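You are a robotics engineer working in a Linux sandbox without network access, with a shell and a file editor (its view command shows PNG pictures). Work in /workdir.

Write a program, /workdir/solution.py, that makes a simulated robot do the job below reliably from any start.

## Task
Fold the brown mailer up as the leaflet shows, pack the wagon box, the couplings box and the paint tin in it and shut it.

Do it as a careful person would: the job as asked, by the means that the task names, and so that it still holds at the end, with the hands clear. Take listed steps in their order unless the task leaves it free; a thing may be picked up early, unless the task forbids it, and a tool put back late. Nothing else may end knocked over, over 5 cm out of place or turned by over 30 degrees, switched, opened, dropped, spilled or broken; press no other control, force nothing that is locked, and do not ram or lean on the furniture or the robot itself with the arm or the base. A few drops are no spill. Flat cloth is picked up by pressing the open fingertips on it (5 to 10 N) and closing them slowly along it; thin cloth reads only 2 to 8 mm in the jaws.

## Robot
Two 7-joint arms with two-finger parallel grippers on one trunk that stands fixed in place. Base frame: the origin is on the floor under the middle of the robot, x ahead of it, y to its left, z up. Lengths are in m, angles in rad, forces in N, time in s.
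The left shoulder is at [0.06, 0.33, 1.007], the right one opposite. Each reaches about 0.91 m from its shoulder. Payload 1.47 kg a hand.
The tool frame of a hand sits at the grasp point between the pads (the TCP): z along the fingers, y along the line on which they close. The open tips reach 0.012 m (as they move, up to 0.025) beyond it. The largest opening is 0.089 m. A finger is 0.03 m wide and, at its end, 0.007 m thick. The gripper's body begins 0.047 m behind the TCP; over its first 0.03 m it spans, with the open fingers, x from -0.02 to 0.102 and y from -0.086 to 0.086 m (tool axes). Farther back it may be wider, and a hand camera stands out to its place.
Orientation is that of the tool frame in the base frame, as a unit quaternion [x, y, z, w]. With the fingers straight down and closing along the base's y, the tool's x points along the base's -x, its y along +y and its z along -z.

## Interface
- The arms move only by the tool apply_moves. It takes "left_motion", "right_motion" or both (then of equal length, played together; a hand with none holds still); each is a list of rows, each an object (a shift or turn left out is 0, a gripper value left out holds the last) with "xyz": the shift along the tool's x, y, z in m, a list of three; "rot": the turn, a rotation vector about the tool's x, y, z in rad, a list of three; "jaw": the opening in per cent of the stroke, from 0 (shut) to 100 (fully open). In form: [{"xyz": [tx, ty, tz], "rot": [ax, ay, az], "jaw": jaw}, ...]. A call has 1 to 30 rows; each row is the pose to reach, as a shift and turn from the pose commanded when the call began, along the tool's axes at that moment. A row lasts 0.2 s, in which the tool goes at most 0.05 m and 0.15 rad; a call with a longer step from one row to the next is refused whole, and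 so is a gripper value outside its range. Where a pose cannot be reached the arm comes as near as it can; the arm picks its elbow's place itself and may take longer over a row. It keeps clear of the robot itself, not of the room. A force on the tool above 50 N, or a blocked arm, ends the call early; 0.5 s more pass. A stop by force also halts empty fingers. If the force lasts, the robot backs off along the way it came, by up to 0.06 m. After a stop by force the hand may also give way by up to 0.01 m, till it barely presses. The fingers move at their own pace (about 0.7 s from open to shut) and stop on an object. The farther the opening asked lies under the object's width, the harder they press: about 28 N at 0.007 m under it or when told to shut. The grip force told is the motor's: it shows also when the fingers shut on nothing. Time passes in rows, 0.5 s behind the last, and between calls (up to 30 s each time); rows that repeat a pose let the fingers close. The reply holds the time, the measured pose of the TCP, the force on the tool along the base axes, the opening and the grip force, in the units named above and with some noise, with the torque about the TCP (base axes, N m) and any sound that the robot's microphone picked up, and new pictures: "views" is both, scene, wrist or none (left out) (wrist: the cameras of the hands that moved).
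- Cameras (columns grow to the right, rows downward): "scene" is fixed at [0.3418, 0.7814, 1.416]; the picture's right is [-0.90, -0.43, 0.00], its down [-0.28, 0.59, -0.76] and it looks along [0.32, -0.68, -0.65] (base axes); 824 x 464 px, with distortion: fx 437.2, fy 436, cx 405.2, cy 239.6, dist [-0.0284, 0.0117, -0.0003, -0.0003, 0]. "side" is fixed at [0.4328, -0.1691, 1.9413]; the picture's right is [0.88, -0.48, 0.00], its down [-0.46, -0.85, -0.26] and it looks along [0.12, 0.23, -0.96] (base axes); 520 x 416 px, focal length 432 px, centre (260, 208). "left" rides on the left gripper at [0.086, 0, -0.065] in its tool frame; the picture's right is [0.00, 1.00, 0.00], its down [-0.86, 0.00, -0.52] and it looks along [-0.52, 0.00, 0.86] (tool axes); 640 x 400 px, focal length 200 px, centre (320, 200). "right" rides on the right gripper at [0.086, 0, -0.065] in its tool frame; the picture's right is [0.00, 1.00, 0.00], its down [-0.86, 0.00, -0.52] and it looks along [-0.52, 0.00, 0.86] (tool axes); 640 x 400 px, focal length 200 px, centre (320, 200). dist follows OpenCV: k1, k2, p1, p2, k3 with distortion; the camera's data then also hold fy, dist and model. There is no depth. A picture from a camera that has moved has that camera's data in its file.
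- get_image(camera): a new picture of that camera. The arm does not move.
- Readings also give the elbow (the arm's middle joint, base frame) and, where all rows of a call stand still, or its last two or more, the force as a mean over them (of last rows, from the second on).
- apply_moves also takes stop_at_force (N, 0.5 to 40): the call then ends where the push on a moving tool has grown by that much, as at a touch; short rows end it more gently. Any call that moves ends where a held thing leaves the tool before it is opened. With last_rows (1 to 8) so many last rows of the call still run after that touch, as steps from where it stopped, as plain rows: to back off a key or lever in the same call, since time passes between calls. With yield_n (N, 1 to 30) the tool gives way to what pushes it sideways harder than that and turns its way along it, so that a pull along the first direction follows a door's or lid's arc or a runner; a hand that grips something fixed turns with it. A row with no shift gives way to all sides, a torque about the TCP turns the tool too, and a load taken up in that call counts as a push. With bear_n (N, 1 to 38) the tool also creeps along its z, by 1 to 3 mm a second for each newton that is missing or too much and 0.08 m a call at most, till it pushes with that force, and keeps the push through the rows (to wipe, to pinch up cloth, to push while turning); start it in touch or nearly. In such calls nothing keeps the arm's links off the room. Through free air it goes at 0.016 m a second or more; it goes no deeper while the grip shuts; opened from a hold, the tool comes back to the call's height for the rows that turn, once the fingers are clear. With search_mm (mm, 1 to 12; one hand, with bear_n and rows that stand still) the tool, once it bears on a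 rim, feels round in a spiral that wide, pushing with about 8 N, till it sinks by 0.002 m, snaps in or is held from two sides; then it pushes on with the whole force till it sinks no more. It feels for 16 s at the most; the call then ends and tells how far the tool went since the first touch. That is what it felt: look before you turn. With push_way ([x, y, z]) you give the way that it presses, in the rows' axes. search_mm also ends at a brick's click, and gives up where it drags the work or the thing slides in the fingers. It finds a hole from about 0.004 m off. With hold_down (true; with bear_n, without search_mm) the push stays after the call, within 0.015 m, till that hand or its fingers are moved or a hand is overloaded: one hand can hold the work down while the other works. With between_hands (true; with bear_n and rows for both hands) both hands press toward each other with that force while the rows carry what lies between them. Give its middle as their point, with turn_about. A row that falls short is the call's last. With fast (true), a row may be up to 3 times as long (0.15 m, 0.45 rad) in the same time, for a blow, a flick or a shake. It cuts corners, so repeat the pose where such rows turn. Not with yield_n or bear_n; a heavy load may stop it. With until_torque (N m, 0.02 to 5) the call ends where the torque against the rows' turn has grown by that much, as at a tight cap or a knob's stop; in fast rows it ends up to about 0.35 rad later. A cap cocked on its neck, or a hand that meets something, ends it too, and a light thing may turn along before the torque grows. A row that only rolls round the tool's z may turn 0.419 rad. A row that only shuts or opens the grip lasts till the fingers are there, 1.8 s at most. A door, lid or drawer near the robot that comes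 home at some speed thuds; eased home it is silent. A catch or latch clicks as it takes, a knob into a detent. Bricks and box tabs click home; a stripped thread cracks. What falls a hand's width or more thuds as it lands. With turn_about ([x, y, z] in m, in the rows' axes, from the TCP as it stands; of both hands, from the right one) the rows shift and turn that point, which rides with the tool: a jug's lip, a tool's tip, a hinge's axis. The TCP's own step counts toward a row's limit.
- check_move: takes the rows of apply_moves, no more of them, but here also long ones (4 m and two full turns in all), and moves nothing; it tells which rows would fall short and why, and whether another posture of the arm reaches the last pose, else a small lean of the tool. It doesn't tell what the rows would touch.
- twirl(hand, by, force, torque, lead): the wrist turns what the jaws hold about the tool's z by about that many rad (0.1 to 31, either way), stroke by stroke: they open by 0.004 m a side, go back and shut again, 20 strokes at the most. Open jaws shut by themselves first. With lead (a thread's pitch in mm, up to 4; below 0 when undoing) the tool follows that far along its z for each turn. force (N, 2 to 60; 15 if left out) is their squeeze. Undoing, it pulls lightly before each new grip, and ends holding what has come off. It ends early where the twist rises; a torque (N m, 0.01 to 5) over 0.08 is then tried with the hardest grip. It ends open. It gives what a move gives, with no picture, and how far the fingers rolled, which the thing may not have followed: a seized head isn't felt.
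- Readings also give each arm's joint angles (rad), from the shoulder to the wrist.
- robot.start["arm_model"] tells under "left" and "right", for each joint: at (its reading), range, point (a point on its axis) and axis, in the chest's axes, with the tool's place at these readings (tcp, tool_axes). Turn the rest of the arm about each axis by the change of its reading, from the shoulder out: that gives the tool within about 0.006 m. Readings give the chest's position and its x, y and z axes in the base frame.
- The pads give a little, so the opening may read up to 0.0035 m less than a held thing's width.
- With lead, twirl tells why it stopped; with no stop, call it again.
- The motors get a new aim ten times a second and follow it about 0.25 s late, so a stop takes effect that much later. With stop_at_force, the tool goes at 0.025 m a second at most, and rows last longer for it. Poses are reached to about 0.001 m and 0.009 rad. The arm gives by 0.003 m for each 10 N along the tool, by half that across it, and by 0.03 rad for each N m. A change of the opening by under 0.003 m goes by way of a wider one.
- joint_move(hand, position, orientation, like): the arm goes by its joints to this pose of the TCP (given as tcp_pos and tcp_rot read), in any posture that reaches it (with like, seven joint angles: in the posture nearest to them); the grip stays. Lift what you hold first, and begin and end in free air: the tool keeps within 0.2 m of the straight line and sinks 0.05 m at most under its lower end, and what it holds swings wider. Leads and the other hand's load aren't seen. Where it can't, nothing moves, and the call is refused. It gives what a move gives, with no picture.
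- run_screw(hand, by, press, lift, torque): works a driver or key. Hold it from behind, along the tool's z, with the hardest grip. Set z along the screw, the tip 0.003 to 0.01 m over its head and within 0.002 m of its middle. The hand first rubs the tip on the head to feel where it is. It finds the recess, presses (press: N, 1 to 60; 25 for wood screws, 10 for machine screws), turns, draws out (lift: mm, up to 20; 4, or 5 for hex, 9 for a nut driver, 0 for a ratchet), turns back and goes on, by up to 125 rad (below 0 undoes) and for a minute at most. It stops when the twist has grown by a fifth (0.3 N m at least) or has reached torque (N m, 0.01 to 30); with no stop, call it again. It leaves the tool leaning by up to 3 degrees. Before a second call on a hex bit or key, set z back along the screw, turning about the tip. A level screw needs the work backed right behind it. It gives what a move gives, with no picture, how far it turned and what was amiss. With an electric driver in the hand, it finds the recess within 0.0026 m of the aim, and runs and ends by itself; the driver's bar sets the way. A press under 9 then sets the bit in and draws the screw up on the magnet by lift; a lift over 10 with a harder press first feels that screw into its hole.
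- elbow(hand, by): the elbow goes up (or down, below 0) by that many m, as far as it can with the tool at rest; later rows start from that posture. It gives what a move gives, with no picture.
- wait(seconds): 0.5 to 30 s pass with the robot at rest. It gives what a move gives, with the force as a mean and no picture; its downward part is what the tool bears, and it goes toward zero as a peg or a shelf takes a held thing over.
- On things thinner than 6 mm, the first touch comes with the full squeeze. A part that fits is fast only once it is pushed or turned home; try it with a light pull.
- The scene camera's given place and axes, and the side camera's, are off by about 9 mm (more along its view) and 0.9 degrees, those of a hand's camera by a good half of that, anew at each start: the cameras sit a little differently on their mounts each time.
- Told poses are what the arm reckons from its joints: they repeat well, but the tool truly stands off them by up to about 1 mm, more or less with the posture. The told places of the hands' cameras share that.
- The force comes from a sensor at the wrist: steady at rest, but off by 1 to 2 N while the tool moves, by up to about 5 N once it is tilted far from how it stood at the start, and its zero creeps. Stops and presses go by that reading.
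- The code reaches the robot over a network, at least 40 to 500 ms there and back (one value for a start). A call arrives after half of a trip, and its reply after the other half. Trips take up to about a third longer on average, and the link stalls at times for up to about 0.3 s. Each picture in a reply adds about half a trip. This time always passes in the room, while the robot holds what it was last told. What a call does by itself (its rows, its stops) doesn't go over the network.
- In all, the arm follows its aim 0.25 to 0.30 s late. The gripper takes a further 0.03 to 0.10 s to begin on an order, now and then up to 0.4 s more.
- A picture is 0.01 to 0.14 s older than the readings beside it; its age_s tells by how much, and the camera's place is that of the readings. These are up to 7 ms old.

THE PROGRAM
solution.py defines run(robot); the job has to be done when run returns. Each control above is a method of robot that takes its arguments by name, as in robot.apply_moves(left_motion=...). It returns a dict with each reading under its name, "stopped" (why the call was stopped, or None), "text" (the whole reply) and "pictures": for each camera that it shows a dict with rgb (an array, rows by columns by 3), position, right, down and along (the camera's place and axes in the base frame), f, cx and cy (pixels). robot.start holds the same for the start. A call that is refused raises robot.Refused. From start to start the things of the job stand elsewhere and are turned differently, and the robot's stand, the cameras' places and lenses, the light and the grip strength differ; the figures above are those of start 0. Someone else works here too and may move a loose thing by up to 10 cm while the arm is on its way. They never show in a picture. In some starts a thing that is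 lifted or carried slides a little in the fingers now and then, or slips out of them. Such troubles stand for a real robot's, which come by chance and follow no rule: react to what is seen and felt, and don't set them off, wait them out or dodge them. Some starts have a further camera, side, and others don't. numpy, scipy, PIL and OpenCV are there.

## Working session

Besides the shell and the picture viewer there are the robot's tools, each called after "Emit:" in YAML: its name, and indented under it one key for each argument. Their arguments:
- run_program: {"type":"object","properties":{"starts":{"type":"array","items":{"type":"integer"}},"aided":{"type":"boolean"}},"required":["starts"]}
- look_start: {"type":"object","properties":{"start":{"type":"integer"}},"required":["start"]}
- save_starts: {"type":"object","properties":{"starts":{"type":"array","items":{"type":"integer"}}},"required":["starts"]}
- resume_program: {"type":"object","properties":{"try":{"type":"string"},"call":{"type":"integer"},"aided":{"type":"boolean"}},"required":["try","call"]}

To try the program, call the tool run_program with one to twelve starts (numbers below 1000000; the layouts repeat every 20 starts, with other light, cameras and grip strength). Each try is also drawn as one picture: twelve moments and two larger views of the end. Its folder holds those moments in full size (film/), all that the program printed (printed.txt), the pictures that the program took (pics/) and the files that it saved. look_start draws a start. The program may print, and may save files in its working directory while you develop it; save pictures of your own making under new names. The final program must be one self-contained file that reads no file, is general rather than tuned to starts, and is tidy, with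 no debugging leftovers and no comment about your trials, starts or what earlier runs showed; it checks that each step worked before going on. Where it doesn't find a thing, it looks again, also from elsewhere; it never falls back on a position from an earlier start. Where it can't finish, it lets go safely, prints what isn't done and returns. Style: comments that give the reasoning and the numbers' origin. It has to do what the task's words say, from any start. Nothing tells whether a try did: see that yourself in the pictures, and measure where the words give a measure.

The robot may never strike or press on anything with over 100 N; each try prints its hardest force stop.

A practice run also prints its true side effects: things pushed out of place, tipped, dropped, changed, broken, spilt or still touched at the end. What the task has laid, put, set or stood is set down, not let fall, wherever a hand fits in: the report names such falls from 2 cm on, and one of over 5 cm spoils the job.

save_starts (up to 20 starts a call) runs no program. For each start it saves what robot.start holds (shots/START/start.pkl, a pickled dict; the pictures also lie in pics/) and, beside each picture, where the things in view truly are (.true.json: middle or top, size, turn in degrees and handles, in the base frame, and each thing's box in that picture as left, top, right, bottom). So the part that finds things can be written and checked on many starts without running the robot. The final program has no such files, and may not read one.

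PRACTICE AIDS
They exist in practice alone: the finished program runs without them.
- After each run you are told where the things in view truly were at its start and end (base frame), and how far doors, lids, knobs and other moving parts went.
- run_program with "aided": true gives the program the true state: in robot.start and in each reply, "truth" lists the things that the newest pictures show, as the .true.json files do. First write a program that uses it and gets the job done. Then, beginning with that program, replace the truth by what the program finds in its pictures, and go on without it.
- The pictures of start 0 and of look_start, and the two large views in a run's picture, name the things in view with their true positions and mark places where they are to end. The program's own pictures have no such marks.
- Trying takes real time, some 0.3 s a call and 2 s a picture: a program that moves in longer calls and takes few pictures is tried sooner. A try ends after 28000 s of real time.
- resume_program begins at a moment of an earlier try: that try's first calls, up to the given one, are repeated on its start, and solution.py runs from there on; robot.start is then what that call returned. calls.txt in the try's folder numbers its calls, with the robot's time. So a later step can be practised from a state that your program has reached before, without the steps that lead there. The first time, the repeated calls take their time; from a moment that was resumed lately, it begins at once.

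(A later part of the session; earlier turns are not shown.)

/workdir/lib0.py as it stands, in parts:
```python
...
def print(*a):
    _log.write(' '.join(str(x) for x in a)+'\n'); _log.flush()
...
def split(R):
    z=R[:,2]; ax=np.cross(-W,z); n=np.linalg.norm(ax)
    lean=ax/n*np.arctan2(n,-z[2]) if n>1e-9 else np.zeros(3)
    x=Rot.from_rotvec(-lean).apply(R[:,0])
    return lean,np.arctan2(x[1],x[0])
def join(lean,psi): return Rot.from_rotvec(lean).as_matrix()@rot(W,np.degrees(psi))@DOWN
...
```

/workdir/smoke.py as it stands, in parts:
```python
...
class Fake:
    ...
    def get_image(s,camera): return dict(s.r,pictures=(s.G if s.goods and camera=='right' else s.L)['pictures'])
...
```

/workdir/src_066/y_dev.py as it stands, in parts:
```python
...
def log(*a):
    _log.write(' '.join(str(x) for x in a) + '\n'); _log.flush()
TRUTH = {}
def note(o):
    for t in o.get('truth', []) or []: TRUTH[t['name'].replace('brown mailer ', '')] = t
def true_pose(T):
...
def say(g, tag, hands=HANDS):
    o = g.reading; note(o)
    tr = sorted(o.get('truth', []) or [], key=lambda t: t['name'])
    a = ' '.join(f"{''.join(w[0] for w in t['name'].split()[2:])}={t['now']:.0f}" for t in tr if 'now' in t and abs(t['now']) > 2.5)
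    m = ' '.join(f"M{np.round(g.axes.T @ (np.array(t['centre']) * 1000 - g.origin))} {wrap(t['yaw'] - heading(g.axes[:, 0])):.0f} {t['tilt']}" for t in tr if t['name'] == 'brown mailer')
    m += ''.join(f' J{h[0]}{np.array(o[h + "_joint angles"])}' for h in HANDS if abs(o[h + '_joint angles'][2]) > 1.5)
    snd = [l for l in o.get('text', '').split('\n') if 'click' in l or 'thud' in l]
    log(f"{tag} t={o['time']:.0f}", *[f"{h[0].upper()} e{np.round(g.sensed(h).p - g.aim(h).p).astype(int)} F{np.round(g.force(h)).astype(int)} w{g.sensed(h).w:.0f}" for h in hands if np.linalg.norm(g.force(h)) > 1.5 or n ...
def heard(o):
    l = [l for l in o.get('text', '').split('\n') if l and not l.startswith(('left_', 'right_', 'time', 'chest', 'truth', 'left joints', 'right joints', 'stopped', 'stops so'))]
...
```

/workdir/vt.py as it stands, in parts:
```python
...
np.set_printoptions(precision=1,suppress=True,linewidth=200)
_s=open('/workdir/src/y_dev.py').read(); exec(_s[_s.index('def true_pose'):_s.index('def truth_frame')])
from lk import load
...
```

Emit:
run_program:
  starts: [107,118,82,122,123,105]
  aided: true

```text
start 107: the program ran to its end; ended at 430 s after 217 calls; force stops 0; side effects: none; picture: runs/067_start107/film.png
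truly, at the start (base frame, m): brown mailer middle [0.361, 0.179, 0.741], turned -74.0 degrees; wagon box middle [0.565, -0.185, 0.761], turned 157.0 degrees; brown mailer inside top [0.365, 0.18, 0.743], turned -74.0 degrees; couplings box middle [0.592, -0.109, 0.756], turned 146.0 degrees; paint tin middle [0.643, -0.051, 0.761], turned 153.0 degrees; brown mailer back wall middle [0.445, 0.202, 0.741], turned to -0.0 degrees (shut 90.0, open 0.0); brown mailer right inner wall middle [0.413, -0.005, 0.741], turned to 0.0 degrees (shut 90.0, open 0.0); brown mailer left back ear middle [0.412, 0.312, 0.741], turned to 0.0 degrees (shut 90.0, open 0.0); brown mailer lid middle [0.527, 0.226, 0.741], turned to -0.0 degrees (shut 90.0, open 0.0); goods board middle [0.599, -0.118, 0.743], turned 153.0 degrees; brown mailer right back ear middle [0.475, 0.091, 0.741], turned to 0.0 degrees (shut 90.0, open 0.0); brown mailer left outer wall middle [0.327, 0.298, 0.741], turned to -0.0 degrees (shut 90.0, open 0.0); brown mailer right wall top middle [0.404, 0.027, 0.741], turned to 0.0 degrees (shut 90.0, open 0.0); brown mailer right outer wall middle [0.395, 0.059, 0.741], turned to -0.0 degrees (shut 90.0, open 0.0); brown mailer front wall middle [0.278, 0.155, 0.741], turned to 0.0 degrees (shut 90.0, open 0.0); brown mailer left lid wing middle [0.499, 0.326, 0.741], turned to 0.0 degrees (shut 90.0, open 0.0)
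truly, at the end (base frame, m): brown mailer middle [0.439, 0.223, 0.741], turned -90.0 degrees; wagon box middle [0.565, -0.185, 0.761], turned 157.0 degrees; brown mailer inside top [0.443, 0.223, 0.743], turned -90.0 degrees; couplings box middle [0.592, -0.109, 0.756], turned 146.0 degrees; paint tin middle [0.643, -0.051, 0.761], turned 153.0 degrees; brown mailer tuck flap middle [0.557, 0.222, 0.926], turned to 17.1 degrees (shut 90.0, open 0.0); brown mailer left lid wing middle [0.526, 0.327, 0.851], turned to 0.1 degrees (shut 90.0, open 0.0); brown mailer right lid wing middle [0.526, 0.118, 0.851], turned to 0.1 degrees (shut 90.0, open 0.0); brown mailer lid middle [0.526, 0.222, 0.851], turned to -23.9 degrees (shut 90.0, open 0.0); brown mailer right wall top middle [0.439, 0.132, 0.802], turned to 92.8 degrees (shut 90.0, open 0.0); brown mailer left wall top middle [0.439, 0.313, 0.802], turned to 93.4 degrees (shut 90.0, open 0.0); brown mailer left back ear middle [0.473, 0.313, 0.772], turned to 89.5 degrees (shut 90.0, open 0.0); brown mailer right outer wall middle [0.439, 0.129, 0.772], turned to 89.5 degrees (shut 90.0, open 0.0); brown mailer right back ear middle [0.473, 0.132, 0.772], turned to 89.5 degrees (shut 90.0, open 0.0); brown mailer right inner wall middle [0.439, 0.136, 0.772], turned to 86.5 degrees (shut 90.0, open 0.0); brown mailer left outer wall middle [0.439, 0.316, 0.772], turned to 89.5 degrees (shut 90.0, open 0.0)
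truly, parts that move: brown mailer back wall turns from 90 (shut) to 0 (open) degrees: -0 at the start, -0 to 131.7 on the way, 85.9 at the end; brown mailer right inner wall turns from 90 (shut) to 0 (open) degrees: 0 at the start, 0 to 109.2 on the way, 86.5 at the end; brown mailer left back ear turns from 90 (shut) to 0 (open) degrees: 0 at the start, 0 to 146.7 on the way, 89.5 at the end; brown mailer lid turns from 90 (shut) to 0 (open) degrees: -0 at the start, -53.3 to 25.6 on the way, -23.9 at the end; brown mailer right back ear turns from 90 (shut) to 0 (open) degrees: 0 at the start, 0 to 146 on the way, 89.5 at the end; brown mailer left outer wall turns from 90 (shut) to 0 (open) degrees: -0 at the start, -0 to 90.4 on the way, 89.5 at the end; brown mailer right wall top turns from 90 (shut) to 0 (open) degrees: 0 at the start, 0 to 99.1 on the way, 92.8 at the end; brown mailer right outer wall turns from 90 (shut) to 0 (open) degrees: -0 at the start, -0.1 to 90.3 on the way, 89.5 at the end
The mailer is folded, packed and shut.

start 118: the program ran to its end; ended at 490 s after 227 calls; force stops 0; side effects: none; picture: runs/067_start118/film.png
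truly, at the start (base frame, m): brown mailer middle [0.548, 0.24, 0.741], turned -66.0 degrees; wagon box middle [0.561, -0.234, 0.761], turned 109.0 degrees; brown mailer inside top [0.552, 0.242, 0.743], turned -66.0 degrees; couplings box middle [0.636, -0.204, 0.756], turned 98.0 degrees; paint tin middle [0.713, -0.205, 0.761], turned 105.0 degrees; brown mailer front wall middle [0.469, 0.204, 0.741], turned to 0.0 degrees (shut 90.0, open 0.0); brown mailer right front ear middle [0.518, 0.1, 0.741], turned to -0.0 degrees (shut 90.0, open 0.0); brown mailer left front ear middle [0.423, 0.309, 0.741], turned to -0.0 degrees (shut 90.0, open 0.0); brown mailer right outer wall middle [0.6, 0.127, 0.741], turned to -0.0 degrees (shut 90.0, open 0.0); brown mailer left outer wall middle [0.497, 0.353, 0.741], turned to -0.0 degrees (shut 90.0, open 0.0); brown mailer right wall top middle [0.614, 0.097, 0.741], turned to 0.0 degrees (shut 90.0, open 0.0); brown mailer left wall top middle [0.483, 0.384, 0.741], turned to 0.0 degrees (shut 90.0, open 0.0); brown mailer right inner wall middle [0.627, 0.066, 0.741], turned to 0.0 degrees (shut 90.0, open 0.0); brown mailer back wall middle [0.628, 0.276, 0.741], turned to -0.0 degrees (shut 90.0, open 0.0); brown mailer right back ear middle [0.674, 0.171, 0.741], turned to 0.0 degrees (shut 90.0, open 0.0); brown mailer left inner wall middle [0.469, 0.414, 0.741], turned to 0.0 degrees (shut 90.0, open 0.0)
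truly, at the end (base frame, m): brown mailer middle [0.441, 0.216, 0.741], turned -89.0 degrees; wagon box middle [0.561, -0.234, 0.761], turned 109.0 degrees; brown mailer inside top [0.445, 0.216, 0.743], turned -89.0 degrees; couplings box middle [0.636, -0.204, 0.756], turned 98.0 degrees; paint tin middle [0.713, -0.205, 0.761], turned 105.0 degrees; brown mailer tuck flap middle [0.557, 0.219, 0.926], turned to 17.5 degrees (shut 90.0, open 0.0); brown mailer left lid wing middle [0.525, 0.322, 0.852], turned to 0.0 degrees (shut 90.0, open 0.0); brown mailer right lid wing middle [0.529, 0.113, 0.852], turned to 0.0 degrees (shut 90.0, open 0.0); brown mailer lid middle [0.526, 0.218, 0.851], turned to -24.3 degrees (shut 90.0, open 0.0); brown mailer right wall top middle [0.442, 0.126, 0.802], turned to 93.4 degrees (shut 90.0, open 0.0); brown mailer left wall top middle [0.439, 0.307, 0.802], turned to 92.6 degrees (shut 90.0, open 0.0); brown mailer right outer wall middle [0.443, 0.123, 0.772], turned to 89.5 degrees (shut 90.0, open 0.0); brown mailer right back ear middle [0.476, 0.127, 0.772], turned to 89.5 degrees (shut 90.0, open 0.0); brown mailer left back ear middle [0.472, 0.307, 0.772], turned to 89.5 degrees (shut 90.0, open 0.0); brown mailer right inner wall middle [0.442, 0.13, 0.772], turned to 85.9 degrees (shut 90.0, open 0.0); brown mailer left outer wall middle [0.439, 0.31, 0.772], turned to 89.5 degrees (shut 90.0, open 0.0)
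truly, parts that move: brown mailer front wall turns from 90 (shut) to 0 (open) degrees: 0 at the start, -1.5 to 128.8 on the way, 85.4 at the end; brown mailer right front ear turns from 90 (shut) to 0 (open) degrees: -0 at the start, -0 to 151.8 on the way, 89.5 at the end; brown mailer left front ear turns from 90 (shut) to 0 (open) degrees: -0 at the start, -0 to 147.3 on the way, 89.5 at the end; brown mailer right outer wall turns from 90 (shut) to 0 (open) degrees: -0 at the start, -0.1 to 90.4 on the way, 89.5 at the end; brown mailer left outer wall turns from 90 (shut) to 0 (open) degrees: -0 at the start, -0 to 90.4 on the way, 89.5 at the end; brown mailer right wall top turns from 90 (shut) to 0 (open) degrees: 0 at the start, 0 to 98.8 on the way, 93.4 at the end; brown mailer left wall top turns from 90 (shut) to 0 (open) degrees: 0 at the start, 0 to 97 on the way, 92.6 at the end; brown mailer right inner wall turns from 90 (shut) to 0 (open) degrees: 0 at the start, 0 to 108.6 on the way, 85.9 at the end
The mailer is folded, packed and shut.

start 82: the program ran to its end; ended at 482 s after 219 calls; force stops 0; side effects: none; picture: runs/067_start82/film.png
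truly, at the start (base frame, m): brown mailer middle [0.345, 0.18, 0.741], turned -78.0 degrees; wagon box middle [0.347, -0.136, 0.761], turned 90.0 degrees; brown mailer inside top [0.349, 0.181, 0.743], turned -78.0 degrees; couplings box middle [0.427, -0.131, 0.756], turned 79.0 degrees; paint tin middle [0.501, -0.156, 0.761], turned 86.0 degrees; brown mailer back wall middle [0.431, 0.198, 0.741], turned to -0.0 degrees (shut 90.0, open 0.0); brown mailer right back ear middle [0.453, 0.086, 0.741], turned to 0.0 degrees (shut 90.0, open 0.0); brown mailer lid middle [0.514, 0.216, 0.741], turned to -0.0 degrees (shut 90.0, open 0.0); brown mailer right lid wing middle [0.536, 0.114, 0.741], turned to 0.0 degrees (shut 90.0, open 0.0); brown mailer right outer wall middle [0.371, 0.059, 0.741], turned to -0.0 degrees (shut 90.0, open 0.0); brown mailer left back ear middle [0.406, 0.311, 0.741], turned to 0.0 degrees (shut 90.0, open 0.0); brown mailer left lid wing middle [0.493, 0.318, 0.741], turned to 0.0 degrees (shut 90.0, open 0.0); brown mailer right wall top middle [0.378, 0.026, 0.741], turned to 0.0 degrees (shut 90.0, open 0.0); brown mailer left outer wall middle [0.32, 0.302, 0.741], turned to -0.0 degrees (shut 90.0, open 0.0); brown mailer front wall middle [0.261, 0.163, 0.741], turned to 0.0 degrees (shut 90.0, open 0.0); brown mailer tuck flap middle [0.594, 0.233, 0.741], turned to -0.0 degrees (shut 90.0, open 0.0)
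truly, at the end (base frame, m): brown mailer middle [0.435, 0.213, 0.741], turned -91.0 degrees; wagon box middle [0.347, -0.136, 0.761], turned 90.0 degrees; brown mailer inside top [0.439, 0.213, 0.743], turned -91.0 degrees; couplings box middle [0.427, -0.131, 0.756], turned 79.0 degrees; paint tin middle [0.501, -0.156, 0.761], turned 86.0 degrees; brown mailer tuck flap middle [0.549, 0.211, 0.927], turned to 17.3 degrees (shut 90.0, open 0.0); brown mailer left lid wing middle [0.521, 0.316, 0.852], turned to 0.1 degrees (shut 90.0, open 0.0); brown mailer right lid wing middle [0.518, 0.107, 0.852], turned to 0.1 degrees (shut 90.0, open 0.0); brown mailer lid middle [0.519, 0.212, 0.851], turned to -24.0 degrees (shut 90.0, open 0.0); brown mailer right wall top middle [0.433, 0.123, 0.802], turned to 92.0 degrees (shut 90.0, open 0.0); brown mailer left wall top middle [0.437, 0.304, 0.802], turned to 93.5 degrees (shut 90.0, open 0.0); brown mailer right outer wall middle [0.433, 0.12, 0.772], turned to 89.5 degrees (shut 90.0, open 0.0); brown mailer left back ear middle [0.47, 0.303, 0.772], turned to 89.5 degrees (shut 90.0, open 0.0); brown mailer right back ear middle [0.466, 0.123, 0.772], turned to 89.5 degrees (shut 90.0, open 0.0); brown mailer right inner wall middle [0.433, 0.127, 0.772], turned to 87.3 degrees (shut 90.0, open 0.0); brown mailer left outer wall middle [0.437, 0.307, 0.772], turned to 89.5 degrees (shut 90.0, open 0.0)
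truly, parts that move: brown mailer back wall turns from 90 (shut) to 0 (open) degrees: -0 at the start, -0 to 131.6 on the way, 87.2 at the end; brown mailer right back ear turns from 90 (shut) to 0 (open) degrees: 0 at the start, 0 to 144.3 on the way, 89.5 at the end; brown mailer lid turns from 90 (shut) to 0 (open) degrees: -0 at the start, -52.7 to 25.5 on the way, -24 at the end; brown mailer right lid wing turns from 90 (shut) to 0 (open) degrees: 0 at the start, 0 to 0.1 on the way, 0.1 at the end; brown mailer right outer wall turns from 90 (shut) to 0 (open) degrees: -0 at the start, -0.1 to 90.4 on the way, 89.5 at the end; brown mailer left back ear turns from 90 (shut) to 0 (open) degrees: 0 at the start, 0 to 148.3 on the way, 89.5 at the end; brown mailer left lid wing turns from 90 (shut) to 0 (open) degrees: 0 at the start, 0 to 0.2 on the way, 0.1 at the end; brown mailer right wall top turns from 90 (shut) to 0 (open) degrees: 0 at the start, 0 to 99 on the way, 92 at the end
The mailer is folded, packed and shut.

start 122: the program ran to its end; ended at 438 s after 215 calls; force stops 0; side effects: none; picture: runs/067_start122/film.png
truly, at the start (base frame, m): brown mailer middle [0.345, 0.181, 0.741], turned -78.0 degrees; wagon box middle [0.347, -0.136, 0.761], turned 90.0 degrees; brown mailer inside top [0.349, 0.181, 0.743], turned -78.0 degrees; couplings box middle [0.427, -0.131, 0.756], turned 79.0 degrees; paint tin middle [0.501, -0.156, 0.761], turned 86.0 degrees; goods board middle [0.422, -0.141, 0.743], turned 86.0 degrees; brown mailer back wall middle [0.431, 0.199, 0.741], turned to -0.0 degrees (shut 90.0, open 0.0); brown mailer left back ear middle [0.406, 0.311, 0.741], turned to 0.0 degrees (shut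 90.0, open 0.0); brown mailer right inner wall middle [0.385, -0.006, 0.741], turned to 0.0 degrees (shut 90.0, open 0.0); brown mailer lid middle [0.514, 0.216, 0.741], turned to -0.0 degrees (shut 90.0, open 0.0); brown mailer left outer wall middle [0.32, 0.302, 0.741], turned to -0.0 degrees (shut 90.0, open 0.0); brown mailer left lid wing middle [0.493, 0.318, 0.741], turned to 0.0 degrees (shut 90.0, open 0.0); brown mailer left wall top middle [0.313, 0.335, 0.741], turned to 0.0 degrees (shut 90.0, open 0.0); brown mailer right back ear middle [0.453, 0.086, 0.741], turned to 0.0 degrees (shut 90.0, open 0.0); brown mailer right wall top middle [0.378, 0.026, 0.741], turned to 0.0 degrees (shut 90.0, open 0.0); brown mailer front wall middle [0.26, 0.163, 0.741], turned to 0.0 degrees (shut 90.0, open 0.0)
truly, at the end (base frame, m): brown mailer middle [0.44, 0.211, 0.741], turned -92.0 degrees; wagon box middle [0.347, -0.136, 0.761], turned 90.0 degrees; brown mailer inside top [0.444, 0.211, 0.743], turned -92.0 degrees; couplings box middle [0.427, -0.131, 0.756], turned 79.0 degrees; paint tin middle [0.501, -0.156, 0.761], turned 86.0 degrees; brown mailer tuck flap middle [0.553, 0.207, 0.927], turned to 17.3 degrees (shut 90.0, open 0.0); brown mailer left lid wing middle [0.529, 0.312, 0.852], turned to -0.7 degrees (shut 90.0, open 0.0); brown mailer right lid wing middle [0.52, 0.104, 0.852], turned to 0.1 degrees (shut 90.0, open 0.0); brown mailer lid middle [0.524, 0.208, 0.851], turned to -24.3 degrees (shut 90.0, open 0.0); brown mailer right wall top middle [0.436, 0.121, 0.802], turned to 93.6 degrees (shut 90.0, open 0.0); brown mailer left wall top middle [0.443, 0.302, 0.802], turned to 93.3 degrees (shut 90.0, open 0.0); brown mailer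 left back ear middle [0.476, 0.3, 0.772], turned to 89.5 degrees (shut 90.0, open 0.0); brown mailer right outer wall middle [0.436, 0.118, 0.772], turned to 89.5 degrees (shut 90.0, open 0.0); brown mailer left outer wall middle [0.443, 0.305, 0.772], turned to 89.5 degrees (shut 90.0, open 0.0); brown mailer right inner wall middle [0.436, 0.125, 0.772], turned to 85.7 degrees (shut 90.0, open 0.0); brown mailer left inner wall middle [0.443, 0.298, 0.772], turned to 86.0 degrees (shut 90.0, open 0.0)
truly, parts that move: brown mailer back wall turns from 90 (shut) to 0 (open) degrees: -0 at the start, -0 to 130.7 on the way, 87.3 at the end; brown mailer left back ear turns from 90 (shut) to 0 (open) degrees: 0 at the start, 0 to 146.7 on the way, 89.5 at the end; brown mailer right inner wall turns from 90 (shut) to 0 (open) degrees: 0 at the start, 0 to 108.3 on the way, 85.7 at the end; brown mailer lid turns from 90 (shut) to 0 (open) degrees: -0 at the start, -52.7 to 27.4 on the way, -24.3 at the end; brown mailer left outer wall turns from 90 (shut) to 0 (open) degrees: -0 at the start, -0 to 90.4 on the way, 89.5 at the end; brown mailer left lid wing turns from 90 (shut) to 0 (open) degrees: 0 at the start, -0.7 to 0.2 on the way, -0.7 at the end; brown mailer left wall top turns from 90 (shut) to 0 (open) degrees: 0 at the start, 0 to 99.2 on the way, 93.3 at the end; brown mailer right back ear turns from 90 (shut) to 0 (open) degrees: 0 at the start, 0 to 146 on the way, 89.5 at the end
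The mailer is folded, packed and shut.

start 123: the program ran to its end; ended at 466 s after 200 calls; force stops 1, the hardest at 50 N; side effects: none; picture: runs/067_start123/film.png
truly, at the start (base frame, m): brown mailer middle [0.311, 0.021, 0.741], turned -79.0 degrees; wagon box middle [0.459, -0.351, 0.761], turned 178.0 degrees; brown mailer inside top [0.315, 0.022, 0.743], turned -79.0 degrees; couplings box middle [0.458, -0.271, 0.756], turned 167.0 degrees; paint tin middle [0.486, -0.198, 0.761], turned 174.0 degrees; goods board middle [0.467, -0.277, 0.743], turned 174.0 degrees; brown mailer lid middle [0.481, 0.054, 0.741], turned to -0.0 degrees (shut 90.0, open 0.0); brown mailer back wall middle [0.397, 0.038, 0.741], turned to -0.0 degrees (shut 90.0, open 0.0); brown mailer right lid wing middle [0.501, -0.048, 0.741], turned to 0.0 degrees (shut 90.0, open 0.0); brown mailer right inner wall middle [0.348, -0.166, 0.741], turned to 0.0 degrees (shut 90.0, open 0.0); brown mailer tuck flap middle [0.561, 0.07, 0.741], turned to -0.0 degrees (shut 90.0, open 0.0); brown mailer right back ear middle [0.418, -0.075, 0.741], turned to 0.0 degrees (shut 90.0, open 0.0); brown mailer left lid wing middle [0.461, 0.157, 0.741], turned to 0.0 degrees (shut 90.0, open 0.0); brown mailer left back ear middle [0.373, 0.15, 0.741], turned to 0.0 degrees (shut 90.0, open 0.0); brown mailer right wall top middle [0.342, -0.134, 0.741], turned to 0.0 degrees (shut 90.0, open 0.0); brown mailer right outer wall middle [0.335, -0.101, 0.741], turned to -0.0 degrees (shut 90.0, open 0.0)
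truly, at the end (base frame, m): brown mailer middle [0.403, 0.234, 0.779], turned -88.0 degrees; wagon box middle [0.459, -0.351, 0.761], turned 178.0 degrees; brown mailer inside top [0.407, 0.234, 0.777], turned -88.0 degrees; couplings box middle [0.458, -0.271, 0.756], turned 167.0 degrees; paint tin middle [0.486, -0.198, 0.761], turned 174.0 degrees; brown mailer front wall middle [0.373, 0.233, 0.845], turned to 70.1 degrees (shut 90.0, open 0.0); brown mailer left front ear middle [0.392, 0.327, 0.834], turned to 81.4 degrees (shut 90.0, open 0.0); brown mailer right front ear middle [0.399, 0.141, 0.834], turned to 84.0 degrees (shut 90.0, open 0.0); brown mailer right inner wall middle [0.452, 0.132, 0.828], turned to 70.6 degrees (shut 90.0, open 0.0); brown mailer right wall top middle [0.443, 0.104, 0.817], turned to 35.5 degrees (shut 90.0, open 0.0); brown mailer right outer wall middle [0.424, 0.123, 0.797], turned to 51.8 degrees (shut 90.0, open 0.0); brown mailer left outer wall middle [0.408, 0.355, 0.789], turned to 27.6 degrees (shut 90.0, open 0.0); brown mailer left inner wall middle [0.431, 0.411, 0.817], turned to 2.3 degrees (shut 90.0, open 0.0); brown mailer left wall top middle [0.418, 0.385, 0.801], turned to 10.6 degrees (shut 90.0, open 0.0); brown mailer left back ear middle [0.458, 0.331, 0.775], turned to 79.5 degrees (shut 90.0, open 0.0); brown mailer right back ear middle [0.466, 0.14, 0.775], turned to 74.9 degrees (shut 90.0, open 0.0)
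truly, parts that move: brown mailer lid turns from 90 (shut) to 0 (open) degrees: -0 at the start, -53.6 to 24.5 on the way, -24.3 at the end; brown mailer back wall turns from 90 (shut) to 0 (open) degrees: -0 at the start, -0 to 132.8 on the way, 89 at the end; brown mailer right lid wing turns from 90 (shut) to 0 (open) degrees: 0 at the start, 0 to 9 on the way, 9 at the end; brown mailer right inner wall turns from 90 (shut) to 0 (open) degrees: 0 at the start, 0 to 121.7 on the way, 70.6 at the end; brown mailer tuck flap turns from 90 (shut) to 0 (open) degrees: -0 at the start, -0 to 41.7 on the way, 17.6 at the end; brown mailer right back ear turns from 90 (shut) to 0 (open) degrees: 0 at the start, 0 to 139.1 on the way, 74.9 at the end; brown mailer left lid wing turns from 90 (shut) to 0 (open) degrees: 0 at the start, -0.7 to 0.2 on the way, -0.7 at the end; brown mailer left back ear turns from 90 (shut) to 0 (open) degrees: 0 at the start, 0 to 147.2 on the way, 79.5 at the end
Stopped: stopped (right hand): the held thing left the tool; the commanded pose is now the measured one. Not done: lock the right side wall; lock the left side wall.

start 105: the program ran to its end; ended at 493 s after 218 calls; force stops 0; side effects: none; picture: runs/067_start105/film.png
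truly, at the start (base frame, m): brown mailer middle [0.348, 0.133, 0.741], turned -110.0 degrees; wagon box middle [0.413, -0.11, 0.761], turned -2.0 degrees; brown mailer inside top [0.352, 0.132, 0.743], turned -110.0 degrees; couplings box middle [0.415, -0.191, 0.756], turned -13.0 degrees; paint tin middle [0.387, -0.264, 0.761], turned -6.0 degrees; brown mailer left back ear middle [0.467, 0.212, 0.741], turned to 0.0 degrees (shut 90.0, open 0.0); brown mailer back wall middle [0.43, 0.103, 0.741], turned to -0.0 degrees (shut 90.0, open 0.0); brown mailer left outer wall middle [0.39, 0.25, 0.741], turned to -0.0 degrees (shut 90.0, open 0.0); brown mailer left wall top middle [0.401, 0.281, 0.741], turned to 0.0 degrees (shut 90.0, open 0.0); brown mailer left lid wing middle [0.546, 0.173, 0.741], turned to 0.0 degrees (shut 90.0, open 0.0); brown mailer lid middle [0.51, 0.075, 0.741], turned to -0.0 degrees (shut 90.0, open 0.0); brown mailer left inner wall middle [0.412, 0.313, 0.741], turned to 0.0 degrees (shut 90.0, open 0.0); brown mailer left front ear middle [0.306, 0.27, 0.741], turned to -0.0 degrees (shut 90.0, open 0.0); brown mailer front wall middle [0.266, 0.162, 0.741], turned to 0.0 degrees (shut 90.0, open 0.0); goods board middle [0.405, -0.185, 0.743], turned -6.0 degrees; brown mailer right back ear middle [0.39, -0.004, 0.741], turned to 0.0 degrees (shut 90.0, open 0.0)
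truly, at the end (base frame, m): brown mailer middle [0.439, 0.219, 0.741], turned -92.0 degrees; wagon box middle [0.427, -0.111, 0.761], turned -6.0 degrees; brown mailer inside top [0.443, 0.219, 0.743], turned -92.0 degrees; couplings box middle [0.424, -0.191, 0.756], turned -17.0 degrees; paint tin middle [0.392, -0.262, 0.761], turned -10.0 degrees; brown mailer tuck flap middle [0.553, 0.215, 0.927], turned to 17.0 degrees (shut 90.0, open 0.0); brown mailer left lid wing middle [0.527, 0.321, 0.852], turned to 0.0 degrees (shut 90.0, open 0.0); brown mailer right lid wing middle [0.521, 0.112, 0.852], turned to 0.0 degrees (shut 90.0, open 0.0); brown mailer lid middle [0.524, 0.216, 0.851], turned to -24.2 degrees (shut 90.0, open 0.0); brown mailer right wall top middle [0.436, 0.129, 0.802], turned to 91.3 degrees (shut 90.0, open 0.0); brown mailer left wall top middle [0.442, 0.309, 0.802], turned to 93.4 degrees (shut 90.0, open 0.0); brown mailer left back ear middle [0.475, 0.308, 0.772], turned to 89.5 degrees (shut 90.0, open 0.0); brown mailer right outer wall middle [0.436, 0.125, 0.772], turned to 89.5 degrees (shut 90.0, open 0.0); brown mailer right back ear middle [0.469, 0.128, 0.772], turned to 89.5 degrees (shut 90.0, open 0.0); brown mailer left outer wall middle [0.442, 0.312, 0.772], turned to 89.5 degrees (shut 90.0, open 0.0); brown mailer right inner wall middle [0.437, 0.132, 0.772], turned to 88.1 degrees (shut 90.0, open 0.0)
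truly, parts that move: brown mailer left back ear turns from 90 (shut) to 0 (open) degrees: 0 at the start, 0 to 147 on the way, 89.5 at the end; brown mailer back wall turns from 90 (shut) to 0 (open) degrees: -0 at the start, -0 to 131.3 on the way, 87.2 at the end; brown mailer left outer wall turns from 90 (shut) to 0 (open) degrees: -0 at the start, -0 to 90.4 on the way, 89.5 at the end; brown mailer left wall top turns from 90 (shut) to 0 (open) degrees: 0 at the start, 0 to 99.4 on the way, 93.4 at the end; brown mailer left lid wing turns from 90 (shut) to 0 (open) degrees: 0 at the start, 0 to 0 on the way, 0 at the end; brown mailer lid turns from 90 (shut) to 0 (open) degrees: -0 at the start, -53.3 to 26.3 on the way, -24.2 at the end; brown mailer left inner wall turns from 90 (shut) to 0 (open) degrees: 0 at the start, 0 to 107.6 on the way, 85.9 at the end; brown mailer left front ear turns from 90 (shut) to 0 (open) degrees: -0 at the start, -0 to 152 on the way, 89.5 at the end
The mailer is folded, packed and shut.
```

```bash
cd /workdir && awk '/STEP lock the right/{f=1} f' runs/067_start123/log.txt | sed -E 's/ (liw|low|lwt)=-?[0-9]+//g; s/  */ /g' | cut -c1-230 | head -60
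```

```text
STEP lock the right side wall call=152 t=354
pushed t=369 L e[1 4 9] F[ 0 -3 21] w0 R e[7 1 3] F[12 -3 10] w89 | bw=67 fw=64 lbe=80 lfe=81 rbe=75 rfe=85 M[ 1. -1. 1.] -0 0 | 
curl t=375 L e[0 4 9] F[-1 -3 21] w0 R e[0 0 1] F[2 0 1] w89 | bw=67 fw=64 lbe=80 lfe=81 rbe=75 rfe=85 riw=14 row=54 rwt=34 M[-1. -1. 1.] -0 0 | 
off t=377 L e[0 4 9] F[-1 -3 21] w0 | bw=67 fw=64 lbe=80 lfe=81 rbe=75 rfe=85 riw=4 row=23 rwt=16 M[-1. -1. 1.] -0 0 | 
on ears t=381 L e[-1 2 4] F[-1 1 7] w89 | bw=66 fw=65 lbe=79 lfe=81 riw=4 row=23 rwt=16 M[-1. -1. 1.] -0 0 | 
raise t=385 L e[-1 2 4] F[0 1 6] w89 | lbe=79 lfe=81 rbe=76 rfe=85 riw=10 row=63 rwt=28 M[-1. -1. 1.] -0 0 | 
upright t=387 L e[-1 2 4] F[0 1 7] w80 R e[-1 1 1] F[1 0 1] w20 | lbe=79 lfe=81 rbe=81 rfe=85 riw=10 row=63 rwt=28 M[-1. -1. 2.] -0 0 | 
upright t=392 L e[-1 2 3] F[0 1 6] w71 R e[-1 1 1] F[2 0 1] w20 | lbe=80 lfe=81 rbe=85 riw=10 rlw=9 row=63 rwt=28 M[-1. -1. 1.] -0 0 | 
upright t=394 L e[-1 2 3] F[-1 1 6] w61 R e[-1 1 1] F[2 0 1] w20 | lbe=79 lfe=81 rfe=85 riw=10 rlw=9 row=64 rwt=27 M[-1. -2. 1.] 1 0 | 
up t=396 L e[0 2 3] F[0 1 6] w61 R e[0 1 1] F[3 0 1] w60 | lbe=80 lfe=82 rbe=90 rfe=90 riw=15 rlw=9 row=90 rwt=42 M[-1. -3. 1.] -0 0 | 
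mid t=398 L e[0 2 2] F[-1 1 5] w61 | lbe=81 lfe=83 rbe=90 rfe=90 riw=66 row=90 rwt=63 M[-2. -4. 1.] -0 0 | 
low0 t=400 L e[0 2 2] F[0 1 5] w61 | lbe=81 lfe=82 rbe=89 rfe=89 riw=84 row=89 rwt=74 M[-2. -3. 1.] -0 0 | 
RESUME stopped in row 3 (right hand): the held thing left the tool; the comma 0
low t=403 L e[0 2 3] F[0 2 6] w61 | lbe=80 lfe=80 rbe=90 rfe=90 riw=108 row=90 rwt=67 M[ 1. -3. 5.] 1 2 | 
pinch t=405 L e[1 2 3] F[2 1 7] w61 | lbe=80 lfe=80 rbe=90 rfe=90 riw=112 row=90 rwt=68 M[ 1. -4. 2.] -0 0 | 
9.2 27.7
eased 9.2 4.9
stroked t=408 L e[0 2 3] F[2 1 7] w61 R e[-2 2 6] F[-1 1 6] w9 | lbe=80 lfe=80 rbe=90 rfe=90 riw=112 row=90 rwt=68 M[ 1. -4. 1.] -0 0 | 
open t=409 L e[0 2 3] F[0 1 7] w61 | lbe=80 lfe=79 rbe=90 rfe=89 riw=106 row=89 rwt=62 M[ 1. -4. 3.] 1 1 | 
seat t=416 L e[1 2 3] F[2 1 8] w61 R e[-2 3 3] F[-2 0 0] w9 | lbe=79 lfe=75 rbe=90 rfe=90 riw=120 row=90 rwt=59 M[ 4. -2. 2.] -0 0 | 
drawn in t=417 L e[-1 1 2] F[-1 0 7] w61 R e[-2 2 3] F[-1 0 1] w9 | lbe=93 lfe=86 rbe=90 rfe=90 riw=120 row=90 rwt=59 M[ 5. -3. 1.] -1 0 | 
unheld t=419 R e[-2 3 3] F[0 0 3] w9 | bw=89 fw=82 lfe=82 l=-25 rbe=90 rfe=90 riw=120 rlw=9 row=90 rwt=60 tf=18 M[ 5. -1. 2.] -1 1 | 
away t=422 | bw=89 fw=82 lfe=82 l=-25 rbe=90 rfe=90 riw=120 rlw=9 row=90 rwt=60 tf=18 M[170. -9. 174.] -2 1 | 
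clicks 0
share 0.15 [-2716, -2182, -742]
share 0.03 [-6260, -7709, -7967]
TROUBLE stopped (right hand): the held thing left the tool; the commanded pose is now the measured one ['<lambda>:1590', 'lock_side:1501', 'attempt:1352', 'look:1332', 'views:1289', 'ready:231', 'by_joints:254']
```

```bash
cd /workdir && cat > locks.py <<'E'
import glob,re,sys
for d in sorted(sum([glob.glob(f'runs/{r}_start*') for r in sys.argv[2:]],[])):
    try: t=open(d+'/log.txt').read()
    except: continue
    side=sys.argv[1]; k=side[0]
    if 'STEP lock the '+side not in t: continue
    t=t[t.index('STEP lock the '+side)+5:]; t=t[:t.find('STEP')] if 'STEP' in t else t
    out=[]; seen=set(); ck=''
    for l in t.split('\n'):
        tag=l.split(' t=')[0]
        if 'heard: click' in l and l.startswith('HEARD'): ck+=str(l.count('click')); out.append('*'*l.count('click'))
        if tag in ('raise','up','mid','low0','low','pinch','stroked','open','seat') and tag not in seen:
            seen.add(tag); a=dict(re.findall(r'(\w+)=(-?\d+)',l.split('|')[1])); M=re.search(r'M\[(.*?)\]',l)
            out.append(f"{tag[:2]}{a.get(k+'wt','-')}/{a.get(k+'iw','-')}"+(('M'+','.join(x.rstrip('.') for x in M[1].split())) if tag in('up',) and M else ''))
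    print(d[5:8],d.split('start')[1].rjust(3),*out)
E
python3 locks.py right 064 067
```

```text
064 100 ra25/10 up43/15M-1,-1,2 mi99/26 lo98/57 lo77/93 pi72/108 ** st81/99 op81/98 se91/89
064 103 ra28/9 up43/13M-1,-2,2 mi99/29 lo98/60 lo74/98 pi71/109 ** st81/100 op81/98 se95/86
064 104 ra8/6 up42/13M-3,-0,3 mi90/37 lo92/67 lo74/98 pi71/109 st80/100 ** op80/99 se83/96
064 105 ra46/13 up51/11M-2,-1,2 mi99/27 lo99/59 lo77/92 pi72/108 ** st81/100 op81/98 se95/86
064 107 ra30/11 up44/14M-1,-3,1 mi99/30 lo98/60 lo75/97 pi75/105 st76/104 op80/100 ** se81/98
064 108 ra48/15 up55/14M-2,-1,1 mi98/30 lo98/61 lo75/96 pi74/106 st76/104 ** op80/99 se83/96
064 109 ra40/12 up43/13M-2,-1,1 mi96/29 lo98/59 lo76/95 pi72/108 st77/103 ** op80/99 se83/96
064 110 ra45/12 up47/11M-2,-1,1 mi98/28 lo99/59 lo82/86 pi71/109 ** st82/99 op82/98 se91/90
064 112 ra44/12 up48/12M-2,-1,1 mi99/27 lo99/59 lo77/94 pi73/108 ** st81/100 op81/98 se84/95
064 117 ra43/13 up45/14M-3,0,1 mi90/38 lo92/66 lo76/94 pi72/109 ** st80/100 op80/99 se88/92
064 118 ra24/8 up44/13M0,-0,2 mi74/55 lo79/79 lo72/102 pi70/110 st71/109 op71/108 ** se80/99
064 119 ra43/13 up44/12M-2,-1,1 mi99/25 lo99/57 lo80/89 pi71/109 ** st81/100 op81/99 se91/89
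067 105 ra46/13 up48/11M-1,-1,1 mi100/25 lo99/56 lo78/92 pi71/109 ** st81/100 op81/98 se89/91
067 107 ra44/14 up46/14M-1,-1,1 mi99/27 lo98/57 lo74/99 pi71/109 ** st80/100 op80/99 se92/88
067 118 ra23/10 up44/15M-0,-1,1 mi99/28 lo99/59 lo76/95 pi72/109 ** st81/99 op81/98 se94/87
067 122 ra38/15 up42/15M-2,-1,1 mi99/29 lo99/60 lo75/96 pi72/108 st79/102 op80/99 ** se95/86
067 123 ra28/10 up42/15M-1,-3,1 mi63/66 lo74/84 lo67/108 pi68/112 st68/112 op62/106 se59/120
067  82 ra21/8 up40/14M-2,-2,3 mi99/24 lo99/56 lo81/86 pi71/109 ** st81/99 op81/98 se91/90
```

```bash
cd /workdir && python3 - <<'E'
p='src/y_dev.py'; s=open(p).read()
if 'SNAP' not in s:
    s=s.replace("    o = g.reading; note(o)\n","""    o = g.reading; note(o)
    if tag in SNAP:
        seen = {}
        for cam in ('scene', 'left', 'right'):
            r = g.robot.get_image(camera=cam); cv2.imwrite(f'snap_{_calls[0]:03d}_{tag.replace(" ", "")}_{cam}.png', r['pictures'][cam]['rgb'][..., ::-1])
            seen.update({''.join(w[0] for w in t['name'].split()[2:]): round(t['now']) for t in r.get('truth', []) if 'now' in t})
        log('SNAP', tag, {k: seen.get(k) for k in ('bw', 'fw', 'l', 'lbe', 'lfe', 'rbe', 'rfe', 'rlw')})
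""").replace("TRUTH = {}\n","TRUTH = {}\nSNAP = ('on ears', 'upright', 'up', 'mid', 'low')\n")
    open(p,'w').write(s)
E
./mk from=067_start123:lock_the_right until="lock the right side wall"
```

```text
resume 067_start123 call 152
built 1680 lines 00:50:05
```

Emit:
resume_program:
  try: "067_start123"
  call: 152
  aided: true

```text
start 123: the program ran to its end; ended at 496 s after 75 calls; force stops 1, the hardest at 50 N; side effects: none; picture: runs/068_start123/film.png
truly, at the start (base frame, m): brown mailer middle [0.311, 0.021, 0.741], turned -79.0 degrees; wagon box middle [0.459, -0.351, 0.761], turned 178.0 degrees; brown mailer inside top [0.315, 0.022, 0.743], turned -79.0 degrees; couplings box middle [0.458, -0.271, 0.756], turned 167.0 degrees; paint tin middle [0.486, -0.198, 0.761], turned 174.0 degrees; goods board middle [0.467, -0.277, 0.743], turned 174.0 degrees; brown mailer lid middle [0.481, 0.054, 0.741], turned to -0.0 degrees (shut 90.0, open 0.0); brown mailer back wall middle [0.397, 0.038, 0.741], turned to -0.0 degrees (shut 90.0, open 0.0); brown mailer right lid wing middle [0.501, -0.048, 0.741], turned to 0.0 degrees (shut 90.0, open 0.0); brown mailer right inner wall middle [0.348, -0.166, 0.741], turned to 0.0 degrees (shut 90.0, open 0.0); brown mailer tuck flap middle [0.561, 0.07, 0.741], turned to -0.0 degrees (shut 90.0, open 0.0); brown mailer right back ear middle [0.418, -0.075, 0.741], turned to 0.0 degrees (shut 90.0, open 0.0); brown mailer left lid wing middle [0.461, 0.157, 0.741], turned to 0.0 degrees (shut 90.0, open 0.0); brown mailer left back ear middle [0.373, 0.15, 0.741], turned to 0.0 degrees (shut 90.0, open 0.0); brown mailer right wall top middle [0.342, -0.134, 0.741],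 turned to 0.0 degrees (shut 90.0, open 0.0); brown mailer right outer wall middle [0.335, -0.101, 0.741], turned to -0.0 degrees (shut 90.0, open 0.0)
truly, at the end (base frame, m): brown mailer middle [0.37, 0.057, 0.992], turned -90.0 degrees; wagon box middle [0.459, -0.351, 0.761], turned 178.0 degrees; brown mailer inside top [0.374, 0.057, 0.989], turned -90.0 degrees; couplings box middle [0.458, -0.271, 0.756], turned 167.0 degrees; paint tin middle [0.486, -0.198, 0.761], turned 174.0 degrees; brown mailer right wall top middle [0.428, -0.05, 1.008], turned to 34.5 degrees (shut 90.0, open 0.0); brown mailer left inner wall middle [0.44, 0.203, 1.042], turned to 2.8 degrees (shut 90.0, open 0.0); brown mailer right inner wall middle [0.427, -0.019, 1.011], turned to 74.0 degrees (shut 90.0, open 0.0); brown mailer right front ear middle [0.385, -0.04, 1.035], turned to 85.5 degrees (shut 90.0, open 0.0); brown mailer left wall top middle [0.414, 0.189, 1.028], turned to 11.2 degrees (shut 90.0, open 0.0); brown mailer right outer wall middle [0.398, -0.044, 0.994], turned to 78.4 degrees (shut 90.0, open 0.0); brown mailer left outer wall middle [0.391, 0.168, 1.014], turned to 49.1 degrees (shut 90.0, open 0.0); brown mailer right back ear middle [0.422, -0.032, 0.959], turned to 84.7 degrees (shut 90.0, open 0.0); brown mailer left front ear middle [0.383, 0.144, 1.055], turned to 81.1 degrees (shut 90.0, open 0.0); brown mailer left back ear middle [0.421, 0.153, 0.978], turned to 79.2 degrees (shut 90.0, open 0.0); brown mailer front wall middle [0.367, 0.049, 1.063], turned to 71.0 degrees (shut 90.0, open 0.0)
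truly, parts that move: brown mailer lid turns from 90 (shut) to 0 (open) degrees: -0 at the start, -53.6 to 24.5 on the way, -24.9 at the end; brown mailer back wall turns from 90 (shut) to 0 (open) degrees: -0 at the start, -0 to 132.8 on the way, 81.5 at the end; brown mailer right lid wing turns from 90 (shut) to 0 (open) degrees: 0 at the start, 0 to 9 on the way, 9 at the end; brown mailer right inner wall turns from 90 (shut) to 0 (open) degrees: 0 at the start, 0 to 121.5 on the way, 74 at the end; brown mailer tuck flap turns from 90 (shut) to 0 (open) degrees: -0 at the start, -0 to 41.7 on the way, 17.6 at the end; brown mailer right back ear turns from 90 (shut) to 0 (open) degrees: 0 at the start, 0 to 139.1 on the way, 84.7 at the end; brown mailer left lid wing turns from 90 (shut) to 0 (open) degrees: 0 at the start, -1 to 0.2 on the way, -1 at the end; brown mailer left back ear turns from 90 (shut) to 0 (open) degrees: 0 at the start, 0 to 147.2 on the way, 79.2 at the end
Stopped: the mailer is not to be seen. Not done: lock the right side wall.
```

```bash
cd /workdir && grep -E "^(SNAP|on ears|upright|up |mid|low|pinch|open|seat|away)" runs/068_start123/log.txt | sed -E 's/ (liw|low|lwt)=-?[0-9]+//g; s/  */ /g' | cut -c1-170; ls runs/068_start123 | grep snap | head -30 | tr '\n' ' '; python3 - <<'E'
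import cv2,glob,numpy as np
d='/workdir/runs/068_start123/'
rows=[]
for tag in ('onears','up','mid'):
    f={c:sorted(glob.glob(d+f'snap_*_{tag}_{c}.png'))[0] for c in ('scene','left','right')}
    rows.append(np.hstack([cv2.resize(cv2.imread(f[c]),(560,350)) for c in ('scene','left','right')]))
cv2.imwrite('/workdir/pics/t.png',np.vstack(rows))
E
```

```text
SNAP on ears {'bw': 66, 'fw': 65, 'l': None, 'lbe': 80, 'lfe': 82, 'rbe': None, 'rfe': None, 'rlw': None}
on ears t=380 L e[0 3 4] F[-1 1 7] w89 | bw=65 fw=65 lbe=80 lfe=82 riw=6 row=26 rwt=12 M[-0. -2. 1.] -0 0 | 
SNAP upright {'bw': None, 'fw': None, 'l': None, 'lbe': 81, 'lfe': 82, 'rbe': 82, 'rfe': 85, 'rlw': None}
upright t=388 L e[1 2 4] F[0 1 6] w80 R e[ 1 -1 0] F[1 0 0] w20 | lbe=81 lfe=82 rbe=82 rfe=85 riw=11 row=65 rwt=21 M[-0. -2. 2.] -0 0 | 
SNAP upright {'bw': None, 'fw': None, 'l': None, 'lbe': 82, 'lfe': 82, 'rbe': 86, 'rfe': 85, 'rlw': None}
upright t=394 L e[1 2 3] F[-1 1 5] w71 R e[ 1 -1 0] F[2 0 0] w20 | lbe=82 lfe=82 rbe=86 rfe=85 riw=11 row=66 rwt=21 M[-0. -2. 2.] -0 0 | 
SNAP upright {'bw': None, 'fw': None, 'l': None, 'lbe': 81, 'lfe': 82, 'rbe': None, 'rfe': 85, 'rlw': 9}
upright t=397 L e[0 2 3] F[0 1 6] w61 | lbe=81 lfe=82 rfe=85 riw=11 rlw=9 row=66 rwt=20 M[-0. -4. 2.] 1 0 | 
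SNAP up {'bw': None, 'fw': None, 'l': None, 'lbe': 82, 'lfe': 82, 'rbe': 90, 'rfe': 92, 'rlw': 9}
up t=401 L e[0 2 3] F[-1 1 5] w61 R e[ 1 -1 -1] F[3 0 1] w60 | lbe=82 lfe=82 rbe=90 rfe=92 riw=17 rlw=9 row=90 rwt=42 M[-0. -4. 1.] 1 0 | 
SNAP mid {'bw': None, 'fw': None, 'l': None, 'lbe': 82, 'lfe': 83, 'rbe': 90, 'rfe': 93, 'rlw': None}
mid t=404 L e[0 1 2] F[-1 1 5] w61 R e[ 0 -2 -1] F[0 0 2] w48 | lbe=82 lfe=83 rbe=90 rfe=94 riw=64 row=90 rwt=67 M[-0. -4. 1.] -0 0 | 
low0 t=408 L e[0 2 2] F[0 1 5] w61 R e[ 0 -2 -1] F[-1 0 2] w33 | lbe=82 lfe=82 rbe=89 rfe=89 riw=96 row=89 rwt=61 M[-0. -5. 1.] -0 0 | 
SNAP low {'bw': None, 'fw': None, 'l': None, 'lbe': 81, 'lfe': 80, 'rbe': 90, 'rfe': 90, 'rlw': None}
low t=410 L e[0 1 2] F[0 1 5] w61 | lbe=81 lfe=81 rbe=90 rfe=90 riw=112 row=90 rwt=60 M[ 3. -4. 5.] 1 2 | 
pinch t=412 L e[0 1 2] F[0 1 5] w61 | lbe=80 lfe=80 rbe=90 rfe=90 riw=118 row=90 rwt=61 M[ 2. -5. 2.] 1 0 | 
open t=417 L e[0 1 2] F[0 1 5] w61 | lbe=79 lfe=79 rbe=90 rfe=89 riw=111 row=90 rwt=56 M[ 2. -5. 2.] 1 0 | 
seat t=423 L e[1 2 4] F[ 0 -1 8] w61 R e[-4 3 3] F[-2 0 -5] w12 | lbe=76 lfe=78 rbe=90 rfe=90 riw=122 row=90 rwt=54 M[ 9. -3. 11.] -1 5 | 
away t=430 R e[ 1 -3 -1] F[0 0 0] w9 | bw=89 fw=81 lbe=80 lfe=82 l=-25 rbe=90 rfe=90 riw=120 rlw=9 row=90 rwt=60 M[168. -11. 194.] -1 5 | 
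snap_166_onears_scene.png snap_167_onears_left.png snap_168_onears_right.png snap_172_upright_scene.png snap_173_upright_left.png snap_174_upright_right.png snap_176_upright_scene.png snap_177_upright_left.png snap_178_upright_right.png snap_180_upright_scene.png snap_181_upright_left.png snap_182_upright_right.png snap_184_up_scene.png snap_185_up_left.png snap_186_up_right.png snap_188_mid_scene.png snap_189_mid_left.png snap_190_mid_right.png snap_193_low_scene.png snap_194_low_left.png snap_195_low_right.png 
```

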